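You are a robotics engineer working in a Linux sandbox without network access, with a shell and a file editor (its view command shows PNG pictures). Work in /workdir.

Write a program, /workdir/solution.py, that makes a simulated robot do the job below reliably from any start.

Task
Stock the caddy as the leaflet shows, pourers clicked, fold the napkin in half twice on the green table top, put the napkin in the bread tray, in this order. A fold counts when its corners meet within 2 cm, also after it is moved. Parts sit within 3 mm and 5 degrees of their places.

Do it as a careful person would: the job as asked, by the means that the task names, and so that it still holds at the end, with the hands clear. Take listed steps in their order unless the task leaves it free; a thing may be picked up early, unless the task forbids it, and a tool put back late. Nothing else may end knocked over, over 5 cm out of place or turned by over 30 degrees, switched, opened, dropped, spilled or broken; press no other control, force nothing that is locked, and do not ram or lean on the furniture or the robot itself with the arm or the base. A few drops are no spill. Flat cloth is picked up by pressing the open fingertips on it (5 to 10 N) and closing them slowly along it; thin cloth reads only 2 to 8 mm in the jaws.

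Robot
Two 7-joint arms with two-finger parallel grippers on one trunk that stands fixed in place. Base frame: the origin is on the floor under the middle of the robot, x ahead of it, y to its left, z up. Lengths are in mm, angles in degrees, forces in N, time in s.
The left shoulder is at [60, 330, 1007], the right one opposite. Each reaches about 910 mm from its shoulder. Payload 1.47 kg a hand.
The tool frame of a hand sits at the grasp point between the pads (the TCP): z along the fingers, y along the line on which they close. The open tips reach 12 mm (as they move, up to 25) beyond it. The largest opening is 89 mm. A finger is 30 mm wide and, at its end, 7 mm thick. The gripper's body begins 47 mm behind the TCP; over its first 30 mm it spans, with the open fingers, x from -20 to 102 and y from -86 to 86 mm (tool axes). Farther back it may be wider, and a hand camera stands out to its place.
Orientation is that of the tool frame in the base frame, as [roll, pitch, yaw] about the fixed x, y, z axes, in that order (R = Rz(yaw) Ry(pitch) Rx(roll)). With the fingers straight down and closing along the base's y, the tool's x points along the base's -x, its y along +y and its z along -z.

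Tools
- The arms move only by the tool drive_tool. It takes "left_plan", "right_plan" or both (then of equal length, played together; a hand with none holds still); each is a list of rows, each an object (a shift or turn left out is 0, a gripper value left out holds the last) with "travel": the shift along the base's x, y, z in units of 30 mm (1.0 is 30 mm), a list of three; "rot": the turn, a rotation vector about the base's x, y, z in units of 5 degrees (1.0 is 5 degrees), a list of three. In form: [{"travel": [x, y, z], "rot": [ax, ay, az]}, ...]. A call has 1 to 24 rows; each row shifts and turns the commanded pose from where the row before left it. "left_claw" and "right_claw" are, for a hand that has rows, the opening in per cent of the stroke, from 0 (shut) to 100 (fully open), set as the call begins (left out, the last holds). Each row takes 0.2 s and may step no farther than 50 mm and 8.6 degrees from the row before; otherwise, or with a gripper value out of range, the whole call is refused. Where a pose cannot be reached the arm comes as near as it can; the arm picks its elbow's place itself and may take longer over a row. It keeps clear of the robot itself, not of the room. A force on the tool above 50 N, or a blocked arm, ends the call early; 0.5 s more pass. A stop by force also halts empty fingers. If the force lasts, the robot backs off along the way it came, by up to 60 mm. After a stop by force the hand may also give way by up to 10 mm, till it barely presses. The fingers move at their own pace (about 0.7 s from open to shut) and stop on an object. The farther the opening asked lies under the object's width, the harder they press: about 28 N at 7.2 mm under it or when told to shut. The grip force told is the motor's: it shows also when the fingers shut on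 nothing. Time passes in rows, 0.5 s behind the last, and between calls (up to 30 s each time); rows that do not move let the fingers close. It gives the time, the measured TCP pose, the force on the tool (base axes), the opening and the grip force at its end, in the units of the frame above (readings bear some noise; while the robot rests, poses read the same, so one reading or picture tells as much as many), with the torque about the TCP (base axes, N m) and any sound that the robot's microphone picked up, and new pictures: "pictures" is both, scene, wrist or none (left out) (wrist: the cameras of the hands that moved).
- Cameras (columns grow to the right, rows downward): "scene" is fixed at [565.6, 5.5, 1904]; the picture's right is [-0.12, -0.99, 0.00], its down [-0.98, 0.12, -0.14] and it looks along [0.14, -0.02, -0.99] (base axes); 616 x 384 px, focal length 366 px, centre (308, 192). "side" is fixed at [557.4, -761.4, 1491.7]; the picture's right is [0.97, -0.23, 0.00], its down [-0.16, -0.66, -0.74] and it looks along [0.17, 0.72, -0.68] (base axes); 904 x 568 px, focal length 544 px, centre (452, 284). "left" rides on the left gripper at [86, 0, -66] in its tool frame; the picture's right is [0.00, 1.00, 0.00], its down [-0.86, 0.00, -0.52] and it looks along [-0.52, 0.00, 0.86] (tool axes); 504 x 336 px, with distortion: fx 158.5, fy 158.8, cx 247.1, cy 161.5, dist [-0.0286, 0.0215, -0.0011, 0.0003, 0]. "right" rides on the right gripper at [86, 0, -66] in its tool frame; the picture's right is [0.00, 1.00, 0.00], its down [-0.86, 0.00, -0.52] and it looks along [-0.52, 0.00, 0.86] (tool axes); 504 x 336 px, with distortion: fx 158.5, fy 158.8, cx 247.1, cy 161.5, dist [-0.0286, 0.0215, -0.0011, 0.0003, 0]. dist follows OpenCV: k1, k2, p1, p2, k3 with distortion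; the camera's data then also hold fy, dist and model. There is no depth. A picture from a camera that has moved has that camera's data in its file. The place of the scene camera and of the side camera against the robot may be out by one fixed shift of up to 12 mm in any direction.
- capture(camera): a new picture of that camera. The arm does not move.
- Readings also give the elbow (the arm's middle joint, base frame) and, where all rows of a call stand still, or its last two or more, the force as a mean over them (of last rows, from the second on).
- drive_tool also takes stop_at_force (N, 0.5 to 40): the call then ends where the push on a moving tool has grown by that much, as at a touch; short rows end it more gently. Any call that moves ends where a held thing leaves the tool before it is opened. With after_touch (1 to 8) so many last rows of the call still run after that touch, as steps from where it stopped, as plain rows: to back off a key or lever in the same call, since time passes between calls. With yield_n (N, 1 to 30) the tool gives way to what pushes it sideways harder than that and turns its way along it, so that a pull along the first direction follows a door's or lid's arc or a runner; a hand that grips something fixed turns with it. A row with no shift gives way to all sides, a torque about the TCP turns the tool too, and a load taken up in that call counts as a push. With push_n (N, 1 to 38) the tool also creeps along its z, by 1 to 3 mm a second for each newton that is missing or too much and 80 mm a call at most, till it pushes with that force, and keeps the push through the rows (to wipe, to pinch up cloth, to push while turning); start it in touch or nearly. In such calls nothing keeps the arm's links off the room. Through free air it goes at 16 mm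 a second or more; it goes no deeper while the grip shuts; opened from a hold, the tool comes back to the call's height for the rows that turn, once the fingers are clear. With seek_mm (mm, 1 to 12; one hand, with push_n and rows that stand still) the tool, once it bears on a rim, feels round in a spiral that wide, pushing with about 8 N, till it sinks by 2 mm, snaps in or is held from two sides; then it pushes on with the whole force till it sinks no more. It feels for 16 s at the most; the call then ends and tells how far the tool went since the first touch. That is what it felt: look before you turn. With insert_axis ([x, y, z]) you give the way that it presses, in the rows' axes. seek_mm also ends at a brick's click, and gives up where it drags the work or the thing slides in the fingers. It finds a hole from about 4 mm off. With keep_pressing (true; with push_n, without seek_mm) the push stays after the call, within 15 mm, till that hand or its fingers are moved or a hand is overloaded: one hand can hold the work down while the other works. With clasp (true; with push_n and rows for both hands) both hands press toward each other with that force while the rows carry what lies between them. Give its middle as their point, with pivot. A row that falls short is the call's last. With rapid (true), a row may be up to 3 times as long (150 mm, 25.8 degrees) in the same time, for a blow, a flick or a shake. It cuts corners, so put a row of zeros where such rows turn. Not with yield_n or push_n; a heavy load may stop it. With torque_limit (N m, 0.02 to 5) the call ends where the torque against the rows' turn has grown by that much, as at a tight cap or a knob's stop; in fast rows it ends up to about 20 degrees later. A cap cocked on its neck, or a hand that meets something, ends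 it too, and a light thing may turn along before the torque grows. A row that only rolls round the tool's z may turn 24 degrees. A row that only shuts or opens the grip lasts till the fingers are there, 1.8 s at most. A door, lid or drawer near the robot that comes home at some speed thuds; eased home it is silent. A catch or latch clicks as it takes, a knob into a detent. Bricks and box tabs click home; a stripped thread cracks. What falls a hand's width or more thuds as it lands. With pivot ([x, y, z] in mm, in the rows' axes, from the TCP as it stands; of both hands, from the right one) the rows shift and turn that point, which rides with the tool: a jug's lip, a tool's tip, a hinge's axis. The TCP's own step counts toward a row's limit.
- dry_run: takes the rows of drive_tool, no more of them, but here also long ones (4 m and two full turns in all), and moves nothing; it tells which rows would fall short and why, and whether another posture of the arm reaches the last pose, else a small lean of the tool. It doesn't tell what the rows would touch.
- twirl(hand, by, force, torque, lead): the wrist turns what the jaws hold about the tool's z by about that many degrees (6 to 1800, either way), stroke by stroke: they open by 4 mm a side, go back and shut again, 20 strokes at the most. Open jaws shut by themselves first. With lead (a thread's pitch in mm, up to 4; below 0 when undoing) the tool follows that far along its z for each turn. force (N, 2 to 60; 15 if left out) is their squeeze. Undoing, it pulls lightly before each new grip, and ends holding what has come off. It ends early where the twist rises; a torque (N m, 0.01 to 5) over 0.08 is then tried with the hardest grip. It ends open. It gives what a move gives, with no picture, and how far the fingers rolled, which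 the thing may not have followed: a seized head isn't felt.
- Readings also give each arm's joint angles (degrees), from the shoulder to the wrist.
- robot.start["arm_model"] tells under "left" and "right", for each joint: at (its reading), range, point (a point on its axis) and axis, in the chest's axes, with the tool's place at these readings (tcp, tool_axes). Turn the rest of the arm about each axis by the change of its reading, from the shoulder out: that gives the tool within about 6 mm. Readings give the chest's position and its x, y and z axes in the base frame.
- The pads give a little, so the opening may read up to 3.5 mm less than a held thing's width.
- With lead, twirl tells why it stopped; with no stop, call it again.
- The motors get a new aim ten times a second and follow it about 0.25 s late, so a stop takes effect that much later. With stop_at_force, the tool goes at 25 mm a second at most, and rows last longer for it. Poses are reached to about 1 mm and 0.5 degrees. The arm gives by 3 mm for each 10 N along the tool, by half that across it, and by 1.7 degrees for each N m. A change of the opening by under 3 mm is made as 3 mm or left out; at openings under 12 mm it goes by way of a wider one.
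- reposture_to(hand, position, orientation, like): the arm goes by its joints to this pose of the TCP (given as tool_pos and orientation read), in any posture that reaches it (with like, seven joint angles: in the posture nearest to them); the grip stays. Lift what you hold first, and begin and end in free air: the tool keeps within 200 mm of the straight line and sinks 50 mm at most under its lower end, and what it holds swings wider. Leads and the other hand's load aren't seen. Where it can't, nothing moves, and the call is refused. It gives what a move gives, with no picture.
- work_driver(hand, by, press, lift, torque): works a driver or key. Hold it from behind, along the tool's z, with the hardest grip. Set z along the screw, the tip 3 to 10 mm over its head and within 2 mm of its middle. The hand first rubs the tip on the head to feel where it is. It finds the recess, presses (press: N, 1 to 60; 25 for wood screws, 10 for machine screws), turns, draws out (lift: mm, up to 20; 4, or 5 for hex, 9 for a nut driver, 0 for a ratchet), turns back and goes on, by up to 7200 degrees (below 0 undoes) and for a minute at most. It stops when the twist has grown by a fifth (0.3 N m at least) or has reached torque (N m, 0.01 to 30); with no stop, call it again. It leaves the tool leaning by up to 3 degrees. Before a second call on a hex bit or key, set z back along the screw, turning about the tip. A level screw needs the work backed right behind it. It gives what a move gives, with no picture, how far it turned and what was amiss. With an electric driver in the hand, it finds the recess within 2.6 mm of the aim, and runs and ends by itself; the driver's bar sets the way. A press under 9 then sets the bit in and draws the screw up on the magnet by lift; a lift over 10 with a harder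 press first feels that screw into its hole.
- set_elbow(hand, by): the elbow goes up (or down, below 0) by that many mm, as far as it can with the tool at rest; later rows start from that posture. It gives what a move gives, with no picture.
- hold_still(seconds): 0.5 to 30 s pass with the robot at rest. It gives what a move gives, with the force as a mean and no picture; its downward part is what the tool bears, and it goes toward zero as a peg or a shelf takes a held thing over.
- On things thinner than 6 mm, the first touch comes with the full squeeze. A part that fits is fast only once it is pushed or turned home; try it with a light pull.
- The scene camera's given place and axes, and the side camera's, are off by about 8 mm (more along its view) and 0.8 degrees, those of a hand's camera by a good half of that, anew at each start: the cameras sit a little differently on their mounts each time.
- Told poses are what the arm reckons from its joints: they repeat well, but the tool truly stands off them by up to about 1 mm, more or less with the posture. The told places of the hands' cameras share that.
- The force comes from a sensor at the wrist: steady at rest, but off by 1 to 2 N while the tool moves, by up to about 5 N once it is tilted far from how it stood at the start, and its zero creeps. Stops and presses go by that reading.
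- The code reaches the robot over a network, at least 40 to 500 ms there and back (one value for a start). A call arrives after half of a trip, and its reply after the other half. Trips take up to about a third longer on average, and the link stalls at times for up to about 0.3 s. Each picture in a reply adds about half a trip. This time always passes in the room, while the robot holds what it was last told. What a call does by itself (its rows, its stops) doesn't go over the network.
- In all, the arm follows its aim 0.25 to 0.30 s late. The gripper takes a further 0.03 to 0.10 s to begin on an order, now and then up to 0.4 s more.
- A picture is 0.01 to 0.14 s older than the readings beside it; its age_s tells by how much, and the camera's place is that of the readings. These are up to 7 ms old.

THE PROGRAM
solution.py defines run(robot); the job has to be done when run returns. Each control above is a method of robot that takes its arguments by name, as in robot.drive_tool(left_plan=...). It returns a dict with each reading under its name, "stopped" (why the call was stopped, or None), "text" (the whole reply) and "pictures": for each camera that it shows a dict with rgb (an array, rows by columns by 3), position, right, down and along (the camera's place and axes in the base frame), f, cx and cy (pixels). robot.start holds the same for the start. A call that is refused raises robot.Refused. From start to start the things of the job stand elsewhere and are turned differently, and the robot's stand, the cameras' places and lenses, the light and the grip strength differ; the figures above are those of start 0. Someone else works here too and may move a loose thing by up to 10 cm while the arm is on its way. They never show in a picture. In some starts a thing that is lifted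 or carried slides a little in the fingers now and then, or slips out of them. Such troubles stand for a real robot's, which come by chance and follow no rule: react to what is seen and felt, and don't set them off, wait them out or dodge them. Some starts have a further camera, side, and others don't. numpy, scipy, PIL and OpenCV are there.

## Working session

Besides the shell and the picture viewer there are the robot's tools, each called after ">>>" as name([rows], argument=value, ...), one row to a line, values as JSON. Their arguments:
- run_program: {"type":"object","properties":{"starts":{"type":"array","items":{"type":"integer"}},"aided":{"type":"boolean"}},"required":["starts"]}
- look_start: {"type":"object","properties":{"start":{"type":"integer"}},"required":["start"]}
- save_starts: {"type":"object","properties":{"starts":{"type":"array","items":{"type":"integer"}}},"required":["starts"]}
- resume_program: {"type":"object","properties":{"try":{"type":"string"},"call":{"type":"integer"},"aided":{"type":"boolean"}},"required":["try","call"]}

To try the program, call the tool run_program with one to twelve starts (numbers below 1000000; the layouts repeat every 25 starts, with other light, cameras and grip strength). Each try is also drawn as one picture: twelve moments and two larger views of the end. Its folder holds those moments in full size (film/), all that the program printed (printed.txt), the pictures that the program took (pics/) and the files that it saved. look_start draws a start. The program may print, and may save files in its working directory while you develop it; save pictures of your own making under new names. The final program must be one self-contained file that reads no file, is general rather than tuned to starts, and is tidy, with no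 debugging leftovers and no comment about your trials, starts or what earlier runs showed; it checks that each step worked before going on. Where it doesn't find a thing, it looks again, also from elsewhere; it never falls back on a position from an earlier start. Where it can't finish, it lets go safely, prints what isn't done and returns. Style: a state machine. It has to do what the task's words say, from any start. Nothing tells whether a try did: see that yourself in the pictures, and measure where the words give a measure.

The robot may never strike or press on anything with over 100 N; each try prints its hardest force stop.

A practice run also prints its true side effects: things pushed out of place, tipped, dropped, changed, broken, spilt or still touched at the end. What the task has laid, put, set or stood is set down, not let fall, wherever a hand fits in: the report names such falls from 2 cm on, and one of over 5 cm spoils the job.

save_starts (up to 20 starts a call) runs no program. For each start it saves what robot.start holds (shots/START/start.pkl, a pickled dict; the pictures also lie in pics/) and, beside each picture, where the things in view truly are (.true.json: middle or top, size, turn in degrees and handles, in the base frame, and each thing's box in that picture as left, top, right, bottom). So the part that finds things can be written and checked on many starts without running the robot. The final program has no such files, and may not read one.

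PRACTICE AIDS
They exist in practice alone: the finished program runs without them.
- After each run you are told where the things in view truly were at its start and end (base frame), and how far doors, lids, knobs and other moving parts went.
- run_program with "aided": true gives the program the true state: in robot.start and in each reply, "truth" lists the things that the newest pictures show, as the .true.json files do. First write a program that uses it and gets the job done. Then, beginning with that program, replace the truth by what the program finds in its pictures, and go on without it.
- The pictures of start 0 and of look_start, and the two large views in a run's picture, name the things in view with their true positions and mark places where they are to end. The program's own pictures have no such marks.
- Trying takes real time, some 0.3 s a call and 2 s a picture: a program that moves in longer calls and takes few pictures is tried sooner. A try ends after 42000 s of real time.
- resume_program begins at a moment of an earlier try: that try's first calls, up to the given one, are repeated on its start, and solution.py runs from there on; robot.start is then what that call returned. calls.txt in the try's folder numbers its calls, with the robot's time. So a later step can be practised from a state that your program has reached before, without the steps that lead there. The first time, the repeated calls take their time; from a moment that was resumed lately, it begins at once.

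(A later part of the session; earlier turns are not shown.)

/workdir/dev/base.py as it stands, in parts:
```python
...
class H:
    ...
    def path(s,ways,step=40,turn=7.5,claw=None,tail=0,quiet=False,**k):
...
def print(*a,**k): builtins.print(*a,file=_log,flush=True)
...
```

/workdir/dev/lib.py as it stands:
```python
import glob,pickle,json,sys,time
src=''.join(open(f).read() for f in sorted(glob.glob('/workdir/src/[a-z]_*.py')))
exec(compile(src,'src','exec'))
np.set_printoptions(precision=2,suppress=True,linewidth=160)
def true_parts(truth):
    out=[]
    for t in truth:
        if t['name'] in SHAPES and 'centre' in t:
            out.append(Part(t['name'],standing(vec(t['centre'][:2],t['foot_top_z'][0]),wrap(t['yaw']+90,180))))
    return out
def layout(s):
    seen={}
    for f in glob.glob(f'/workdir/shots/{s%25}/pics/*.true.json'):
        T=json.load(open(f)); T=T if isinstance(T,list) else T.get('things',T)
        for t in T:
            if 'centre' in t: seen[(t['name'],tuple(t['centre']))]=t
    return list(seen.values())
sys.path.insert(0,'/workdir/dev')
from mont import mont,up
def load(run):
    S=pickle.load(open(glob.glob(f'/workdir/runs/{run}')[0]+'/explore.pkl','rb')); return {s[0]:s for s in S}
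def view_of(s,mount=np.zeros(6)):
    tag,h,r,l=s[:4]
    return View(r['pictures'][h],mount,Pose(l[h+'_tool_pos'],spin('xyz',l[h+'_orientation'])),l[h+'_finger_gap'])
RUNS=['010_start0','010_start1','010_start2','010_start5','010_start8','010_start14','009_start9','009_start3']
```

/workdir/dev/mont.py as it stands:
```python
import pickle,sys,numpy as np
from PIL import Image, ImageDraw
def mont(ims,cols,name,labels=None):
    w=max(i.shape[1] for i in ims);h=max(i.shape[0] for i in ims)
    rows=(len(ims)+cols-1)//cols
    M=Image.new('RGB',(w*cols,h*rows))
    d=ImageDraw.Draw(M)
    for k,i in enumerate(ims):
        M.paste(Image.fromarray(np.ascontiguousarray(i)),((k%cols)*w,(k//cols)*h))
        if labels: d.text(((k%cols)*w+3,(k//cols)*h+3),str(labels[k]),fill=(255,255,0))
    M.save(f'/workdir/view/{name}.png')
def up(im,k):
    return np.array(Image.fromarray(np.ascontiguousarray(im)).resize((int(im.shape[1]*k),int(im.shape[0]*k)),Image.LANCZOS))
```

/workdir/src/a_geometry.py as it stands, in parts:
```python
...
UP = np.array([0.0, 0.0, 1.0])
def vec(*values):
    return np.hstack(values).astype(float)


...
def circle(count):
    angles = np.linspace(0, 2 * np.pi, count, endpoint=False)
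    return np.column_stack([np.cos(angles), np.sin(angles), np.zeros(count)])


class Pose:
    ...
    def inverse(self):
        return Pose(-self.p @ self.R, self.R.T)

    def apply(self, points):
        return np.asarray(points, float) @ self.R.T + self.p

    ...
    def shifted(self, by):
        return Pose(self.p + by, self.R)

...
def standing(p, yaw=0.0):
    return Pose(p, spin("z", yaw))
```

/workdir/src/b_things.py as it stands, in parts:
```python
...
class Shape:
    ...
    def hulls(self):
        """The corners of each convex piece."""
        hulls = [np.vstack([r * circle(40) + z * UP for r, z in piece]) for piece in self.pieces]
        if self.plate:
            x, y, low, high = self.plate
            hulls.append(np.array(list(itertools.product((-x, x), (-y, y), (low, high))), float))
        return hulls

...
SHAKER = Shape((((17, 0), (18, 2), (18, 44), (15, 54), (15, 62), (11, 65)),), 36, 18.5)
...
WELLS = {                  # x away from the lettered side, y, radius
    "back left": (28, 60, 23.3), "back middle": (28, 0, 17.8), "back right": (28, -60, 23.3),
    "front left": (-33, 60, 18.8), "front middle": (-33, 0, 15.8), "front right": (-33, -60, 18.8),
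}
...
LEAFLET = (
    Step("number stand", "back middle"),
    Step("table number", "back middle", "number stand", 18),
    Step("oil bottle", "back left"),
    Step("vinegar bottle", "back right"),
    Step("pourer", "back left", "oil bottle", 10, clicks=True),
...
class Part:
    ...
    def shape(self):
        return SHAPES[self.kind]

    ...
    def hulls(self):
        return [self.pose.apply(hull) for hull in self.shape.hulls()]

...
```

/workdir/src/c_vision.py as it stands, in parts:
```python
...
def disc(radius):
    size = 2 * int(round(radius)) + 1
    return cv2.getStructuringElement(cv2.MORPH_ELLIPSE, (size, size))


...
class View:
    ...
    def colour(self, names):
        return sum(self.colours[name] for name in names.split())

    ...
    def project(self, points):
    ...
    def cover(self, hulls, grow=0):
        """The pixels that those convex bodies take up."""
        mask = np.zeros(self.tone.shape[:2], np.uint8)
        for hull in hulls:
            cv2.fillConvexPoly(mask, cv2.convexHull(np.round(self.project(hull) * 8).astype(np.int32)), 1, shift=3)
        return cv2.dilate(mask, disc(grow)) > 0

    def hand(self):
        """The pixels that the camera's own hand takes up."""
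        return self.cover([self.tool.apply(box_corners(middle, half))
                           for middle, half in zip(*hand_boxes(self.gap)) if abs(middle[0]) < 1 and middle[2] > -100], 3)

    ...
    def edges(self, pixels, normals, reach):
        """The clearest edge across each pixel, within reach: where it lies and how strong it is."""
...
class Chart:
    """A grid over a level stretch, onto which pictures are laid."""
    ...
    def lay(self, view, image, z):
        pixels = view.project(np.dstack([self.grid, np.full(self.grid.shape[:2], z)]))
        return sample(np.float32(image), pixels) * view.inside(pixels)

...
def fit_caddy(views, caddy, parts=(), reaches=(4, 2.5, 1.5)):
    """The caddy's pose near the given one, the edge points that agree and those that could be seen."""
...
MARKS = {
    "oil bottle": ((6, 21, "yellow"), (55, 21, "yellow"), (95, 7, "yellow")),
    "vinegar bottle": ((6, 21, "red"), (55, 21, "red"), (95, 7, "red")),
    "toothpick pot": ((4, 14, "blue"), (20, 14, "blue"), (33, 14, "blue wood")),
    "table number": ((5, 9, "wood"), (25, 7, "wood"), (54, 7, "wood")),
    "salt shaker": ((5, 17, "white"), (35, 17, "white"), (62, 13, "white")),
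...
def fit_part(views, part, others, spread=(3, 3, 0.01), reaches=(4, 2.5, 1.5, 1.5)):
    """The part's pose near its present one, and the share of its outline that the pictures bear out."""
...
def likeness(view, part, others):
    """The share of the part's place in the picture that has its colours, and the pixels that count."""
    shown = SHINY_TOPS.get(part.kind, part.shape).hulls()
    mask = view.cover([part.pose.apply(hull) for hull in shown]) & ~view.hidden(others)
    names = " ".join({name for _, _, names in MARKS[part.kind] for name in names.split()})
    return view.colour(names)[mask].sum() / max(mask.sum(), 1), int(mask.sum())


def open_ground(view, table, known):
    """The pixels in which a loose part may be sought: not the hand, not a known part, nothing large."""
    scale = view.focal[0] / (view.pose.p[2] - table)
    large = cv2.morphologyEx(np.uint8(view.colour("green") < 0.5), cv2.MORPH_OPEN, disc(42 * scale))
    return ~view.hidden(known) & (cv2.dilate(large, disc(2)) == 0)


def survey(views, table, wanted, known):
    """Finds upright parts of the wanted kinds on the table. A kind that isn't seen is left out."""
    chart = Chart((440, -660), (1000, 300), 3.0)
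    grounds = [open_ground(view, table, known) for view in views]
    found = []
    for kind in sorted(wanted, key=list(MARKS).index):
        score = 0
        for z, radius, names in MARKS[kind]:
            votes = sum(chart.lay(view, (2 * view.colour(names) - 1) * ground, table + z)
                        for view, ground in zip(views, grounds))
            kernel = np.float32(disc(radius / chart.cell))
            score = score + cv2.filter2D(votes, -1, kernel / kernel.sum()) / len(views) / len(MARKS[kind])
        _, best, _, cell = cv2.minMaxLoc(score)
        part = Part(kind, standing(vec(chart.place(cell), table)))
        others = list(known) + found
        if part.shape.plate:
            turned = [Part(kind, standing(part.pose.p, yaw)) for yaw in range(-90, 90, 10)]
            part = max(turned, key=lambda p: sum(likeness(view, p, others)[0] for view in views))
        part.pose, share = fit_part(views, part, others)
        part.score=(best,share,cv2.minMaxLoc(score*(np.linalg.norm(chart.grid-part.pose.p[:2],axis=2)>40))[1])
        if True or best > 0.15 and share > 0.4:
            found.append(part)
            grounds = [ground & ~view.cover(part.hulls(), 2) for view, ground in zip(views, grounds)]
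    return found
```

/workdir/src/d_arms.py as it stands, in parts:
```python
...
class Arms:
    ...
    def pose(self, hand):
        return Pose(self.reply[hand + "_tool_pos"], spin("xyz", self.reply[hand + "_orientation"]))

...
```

```bash
cd /workdir; python3 - <<'E'
s=open('src/c_vision.py').read()
a=s.index('def survey(')
s=s[:a]+'''def darkness(views, part):
    """The share of black among the black and white of a part's lower flank."""
    black = white = 1.0
    for view in views:
        flank = view.cover([part.pose.apply(15 * circle(16) + 4 * UP)]) & ~view.hand()
        black += view.colour("black")[flank].sum()
        white += view.colour("white")[flank].sum() / 2
    return black / (black + white)


def candidates(views, grounds, kind, table, chart):
    """The places at which the pictures agree best on an upright part of that kind, with their scores."""
    score = 0
    for z, radius, names in MARKS[kind]:
        kernel = np.float32(disc(radius / chart.cell))
        votes, voters = (cv2.filter2D(sum(chart.lay(view, vote(view) * ground, table + z)
                                          for view, ground in zip(views, grounds)), -1, kernel / kernel.sum())
                         for vote in (lambda view: 2 * view.colour(names) - 1, lambda view: 1))
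        score = score + votes / (voters + 0.7) / len(MARKS[kind])
    for _ in range(3):
        _, best, _, cell = cv2.minMaxLoc(score)
        if best > 0.15:
            yield best, vec(chart.place(cell), table)
        score = score * (np.linalg.norm(chart.grid - chart.place(cell), axis=2) > 25)


def survey(views, table, wanted, known):
    """Finds upright parts of the wanted kinds on the table. A kind that isn't seen is left out."""
    chart = Chart((440, -660), (1000, 300), 3.0)
    grounds = [open_ground(view, table, known) for view in views]
    found = []
    for kind in sorted(wanted, key=list(MARKS).index):
        best, most, others = None, 0.85, list(known) + found
        log=[]
        for score, place in candidates(views, grounds, kind, table, chart):
            part = Part(kind, standing(place))
            if part.shape.plate:
                part = max((Part(kind, standing(place, yaw)) for yaw in range(-90, 90, 10)),
                           key=lambda turned: sum(likeness(view, turned, others)[0] for view in views))
            part.pose, share = fit_part(views, part, others)
            log.append((round(score,2),round(share,2))+((round(darkness(views,part),2),) if part.shape is SHAKER else ()))
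            if part.shape is SHAKER and (darkness(views, part) > 0.25) != (kind == "pepper shaker"):
                continue
            if score + share > most:
                best, most = part, score + share
        if best:
            best.score=log
            found.append(best)
            grounds = [ground & ~view.cover(best.hulls(), 2) for view, ground in zip(views, grounds)]
    return found


'''
open('src/c_vision.py','w').write(s)
E
cat > /tmp/t2.py <<'E'
import sys; sys.path.insert(0,'dev')
from lib import *
CAL=pickle.load(open('dev/cal.pkl','rb'))
for run in RUNS:
    D=load(run); m=CAL[run][0]
    T=true_parts(D['ov0'][2]['truth']); t0=time.time()
    F=survey([view_of(D[t],m) for t in ('ov0','ov1','ov2','ov3') if t in D],740.3,[s.kind for s in LEAFLET],[])
    o=[]
    for f in F:
        t=min([t for t in T if t.kind==f.kind],key=lambda t:np.linalg.norm(t.pose.p-f.pose.p)); e=np.linalg.norm(f.pose.p-t.pose.p)
        o.append('%s%s %s'%(f.kind.split()[-1 if f.kind[0] in 'tn' else 0],' BAD%.0f'%e if e>4 else '',' '.join('/'.join('%.0f'%(100*x) for x in l) for l in f.score)))
    print(run[4:],len(F),' | '.join(o),round(time.time()-t0,1))
E
python3 /tmp/t2.py
cat > /tmp/t3.py <<'E'
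import sys; sys.path.insert(0,'dev')
from lib import *
CAL=pickle.load(open('dev/cal.pkl','rb'))
E=[]
for run in RUNS[:6]:
    D=load(run); m=CAL[run][0]; caddy=standing(*CAL[run][1]); row=[]
    P=true_parts(D['ov0'][2]['truth']); off=caddy.p-[810,-225,762]
    for p in P: p.pose=p.pose.shifted(off)
    for n,s in enumerate(LEAFLET):
        part=[p for p in P if p.kind==s.kind and not p.seated][0]; others=[p for p in P if p is not part]
        vh,vl,vs,vo,vp,vr=[view_of(D[f'{n} {t}'],m) for t in ('hover','look','shut','off','pre','left')]
        ph,qh=fit_part([vh],part,others); pl,ql=fit_part([vl],part,others); lk=likeness(vh,part,others)[0]
        held=vs.tool.inverse()@ph
        hp=Part(s.kind,vo.tool@held)
        c,ag,seen=fit_caddy([vo],caddy,others+[hp])
        tr=min([t for t in D[f'{n} pre'][2]['truth'] if t['name']==s.kind],key=lambda t:-t['centre'][2])
        if s.onto:
            base=[p for p in P if p.kind==s.onto][0]; seat=base.top-s.depth*UP
            tb=[t for t in D[f'{n} pre'][2]['truth'] if t['name']==s.onto]; ts=vec(tb[0]['centre'][:2]) if tb else seat[:2]*np.nan
        else:
            seat=c.apply(vec(WELLS[s.well][:2],-14)); ts=vec([t for t in D[f'{n} pre'][2]['truth'] if t['name']=='cruet caddy'][0]['centre'][:2])+WELLS[s.well][:2]
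        mid=(vp.tool@held).apply(part.shape.height/2*UP)
        e=(mid[:2]-seat[:2])-(vec(tr['centre'][:2])-ts)
        part.pose=standing(seat); part.seated=True
        ps,qs=fit_part([vr],part,others); tl=min([t for t in D[f'{n} left'][2]['truth'] if t['name']==s.kind],key=lambda t:np.linalg.norm(vec(t['centre'][:2])-seat[:2]))
        part.pose=ps
        row.append(np.r_[e,(ph.p-pl.p)[:2],qh,ql,lk,(c.p-caddy.p)[:2],ag/max(seen,1),ag,ps.p[:2]-off[:2]-tl['centre'][:2],qs,ph.yaw-pl.yaw])
    E.append(row)
E=np.array(E)
print('ex ey | hover-look x y | qh ql like | caddy dx dy q n | seated ex ey q | dyaw')
for n,s in enumerate(LEAFLET):
    print(s.kind); print('  mean',np.nanmean(E[:,n],0)); print('  std ',np.nanstd(E[:,n],0))
E
python3 /tmp/t3.py
```

```text
start0 10 oil 68/77 | vinegar 60/68 | pot 48/84 | number 79/89 22/39 | salt 60/94/10 53/51/11 22/67/78 | pepper 62/67/78 56/51/11 16/39/1 | stand 57/49 43/83 22/43 | cover 71/89 38/53 33/46 | pourer 54/93 53/94 25/33 | pourer 54/93 25/33 25/46 2.9
start1 10 oil 72/79 | vinegar 57/74 | pot 42/92 | number 71/88 | salt 59/88/17 54/43/8 21/73/77 | pepper 63/73/77 60/43/8 | stand 58/50 43/77 22/13 | cover 68/97 35/47 27/24 | pourer 54/94 51/95 24/20 | pourer 51/95 24/20 21/33 2.8
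start2 10 oil 79/71 | vinegar 58/56 | pot 41/78 | number 71/73 | salt 67/79/16 52/57/9 23/65/77 | pepper 68/65/77 56/57/9 | stand 60/36 55/81 23/7 | cover 69/95 35/26 32/19 | pourer 52/93 51/94 25/15 | pourer 51/94 25/15 23/27 2.7
start5 10 oil 70/62 | vinegar 54/53 | pot 52/63 | number 68/79 | salt 57/86/14 54/44/15 27/65/73 | pepper 62/65/73 58/44/15 16/42/23 | stand 44/87 23/10 20/37 | cover 82/95 37/37 33/29 | pourer 42/83 38/90 25/30 | pourer 42/83 25/30 23/35 2.8
start8 10 oil 76/77 | vinegar 56/64 | pot 51/84 | number 74/78 32/34 | salt 60/88/16 44/53/15 23/72/77 | pepper 64/73/77 48/53/15 | stand 43/73 41/36 23/8 | cover 71/93 39/31 33/22 | pourer 52/98 52/95 26/19 | pourer 52/95 26/19 24/27 3.0
start14 10 oil 67/75 | vinegar 59/61 | pot 45/83 | number 67/89 | salt 70/91/9 46/42/17 23/74/76 | pepper 64/74/76 52/42/17 21/40/1 | stand 51/83 32/37 32/27 | cover 81/88 56/34 49/29 | pourer 47/100 38/99 24/22 | pourer 38/99 24/22 23/28 2.9
start9 10 oil 75/84 | vinegar 53/67 | pot 34/82 | number 60/82 | salt 65/83/13 56/45/11 25/66/72 | pepper 62/63/72 58/45/11 19/27/20 | stand 50/74 20/8 20/31 | cover 79/100 29/25 27/32 | pourer 45/91 39/97 25/17 | pourer 45/91 25/17 23/27 2.2
start3 10 oil 73/60 | vinegar 52/49 | pot 38/62 | number 66/73 | salt 67/85/9 52/36/17 27/55/74 | pepper 61/55/74 57/41/19 23/26/19 | stand 52/83 36/41 21/26 | cover 73/100 32/22 27/26 | pourer 39/86 35/91 26/16 | pourer 39/86 26/16 20/25 2.4
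ex ey | hover-look x y | qh ql like | caddy dx dy q n | seated ex ey q | dyaw
number stand
  mean [  0.23  -0.22  -0.13  -0.04   0.84   0.72   0.72  -0.06  -0.11   1.   167.17   1.14   0.     0.9    0.  ]
  std  [ 0.24  0.51  0.27  0.15  0.05  0.19  0.04  0.2   0.12  0.01 11.31  0.71  0.4   0.05  0.  ]
table number
  mean [-2.04  0.51  0.11 -0.22  0.74  0.62  0.83 -0.03 -0.15  1.   99.17 -0.7  -0.82  0.79  0.18]
  std  [ 1.07  0.86  0.91  0.1   0.04  0.03  0.02  0.31  0.16  0.01 19.89  0.29  0.58  0.03  0.47]
oil bottle
  mean [  0.56   0.39  -0.21  -0.17   0.93   0.97   0.88   0.04  -0.23   1.   165.33   0.52   0.22   0.97   0.  ]
  std  [0.99 0.63 0.12 0.12 0.05 0.04 0.01 0.16 0.2  0.   5.37 0.21 0.42 0.03 0.  ]
vinegar bottle
  mean [  0.72  -0.54   0.38  -0.45   0.59   0.54   0.67  -0.02   0.26   0.99 150.83   1.11  -0.31   0.89  -0.  ]
  std  [0.79 0.74 1.04 0.5  0.1  0.03 0.01 0.19 0.15 0.01 5.08 0.32 0.23 0.06 0.  ]
pourer
  mean [-0.15 -0.36 -0.03  0.12  0.99  0.99  0.9  -0.11 -0.17  0.99 91.5   0.08 -0.23  0.07 -0.  ]
  std  [ 0.59  1.02  0.2   0.25  0.01  0.03  0.02  0.16  0.18  0.02 11.94  0.45  0.29  0.17  0.  ]
pourer
  mean [ -0.24   0.15  -0.2    0.18   0.99   0.99   0.9   -0.05   0.22   1.   106.83   0.61  -0.14   0.    -0.  ]
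  std  [ 0.59  1.68  0.31  0.38  0.01  0.03  0.03  0.22  0.18  0.   30.3   0.59  0.33  0.    0.  ]
toothpick pot
  mean [-0.42  0.15 -0.17 -0.06  0.92  1.    0.73  0.37  0.07  1.   74.17 -0.24  0.15  1.    0.  ]
  std  [0.26 0.37 0.1  0.11 0.06 0.   0.02 0.19 0.12 0.01 6.15 0.39 0.42 0.   0.  ]
toothpick cover
  mean [-0.35  0.53 -0.06  0.63  0.83  0.82  0.67  0.46  0.12  1.   48.83  0.87 -0.4   0.92 -0.  ]
  std  [1.02 0.76 0.53 0.26 0.1  0.11 0.08 0.21 0.19 0.   4.6  0.47 0.42 0.11 0.  ]
salt shaker
  mean [-0.21  0.07  0.22  0.05  0.97  0.98  0.89  0.46  0.01  0.96 73.   -0.43 -0.18  0.99  0.  ]
  std  [0.39 0.44 0.24 0.16 0.03 0.04 0.02 0.08 0.14 0.01 1.91 0.47 0.26 0.03 0.  ]
pepper shaker
  mean [-0.19 -0.26  1.47  0.39  0.77  0.57  0.89  0.36  0.29  1.   33.67 -1.52 -0.32  0.66  0.  ]
  std  [0.5  0.54 0.25 0.45 0.11 0.09 0.01 0.18 0.12 0.   3.73 1.79 0.71 0.13 0.  ]
```

```bash
cd /workdir; cat > /tmp/t4.py <<'E'
import sys; sys.path.insert(0,'dev')
from lib import *
CAL=pickle.load(open('dev/cal.pkl','rb'))
ims=[];lab=[]
for n in (1,3,9,7):
  for run,tag in ((RUNS[1],'look'),(RUNS[1],'hover'),(RUNS[0],'hover'),(RUNS[4],'hover'),(RUNS[1],'shut'),(RUNS[1],'left')):
    D=load(run); m=CAL[run][0]; caddy=standing(*CAL[run][1]); off=caddy.p-[810,-225,762]
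    v=view_of(D[f'{n} {tag}'],m); P=true_parts(D[f'{n} {tag}'][2]['truth'])
    for p in P: p.pose=p.pose.shifted(off)
    part=[p for p in P if p.kind==LEAFLET[n].kind][0]
    ph,q=fit_part([v],part,[p for p in P if p is not part])
    pts,nr=v.rim([part.pose.apply(h) for h in SHINY_TOPS.get(part.kind,part.shape).hulls()]); u=v.project(pts); c=u.mean(0); k=min(7,220/np.ptp(u,axis=0).max())
    M=np.array([[k,0,140-k*c[0]],[0,k,140-k*c[1]]]); im=cv2.warpAffine(np.clip(v.tone*[85,115,92],0,255),M,(280,280),flags=cv2.INTER_CUBIC); im=(np.clip(im/255,0,1)**.7*255).astype(np.uint8)
    for x in u@M[:,:2].T+M[:,2]: cv2.circle(im,tuple(np.round(x).astype(int)),1,(0,255,255),-1)
    f,st=v.edges(u,nr,2.5)
    for x in f@M[:,:2].T+M[:,2]: cv2.circle(im,tuple(np.round(x).astype(int)),1,(255,0,0),-1)
    ims.append(im); lab.append(f'{tag} {np.round(ph.p-part.pose.p,1)[:2]} {q:.2f}')
mont(ims,6,'a',lab)
E
python3 /tmp/t4.py
```

```text
(no output)
```

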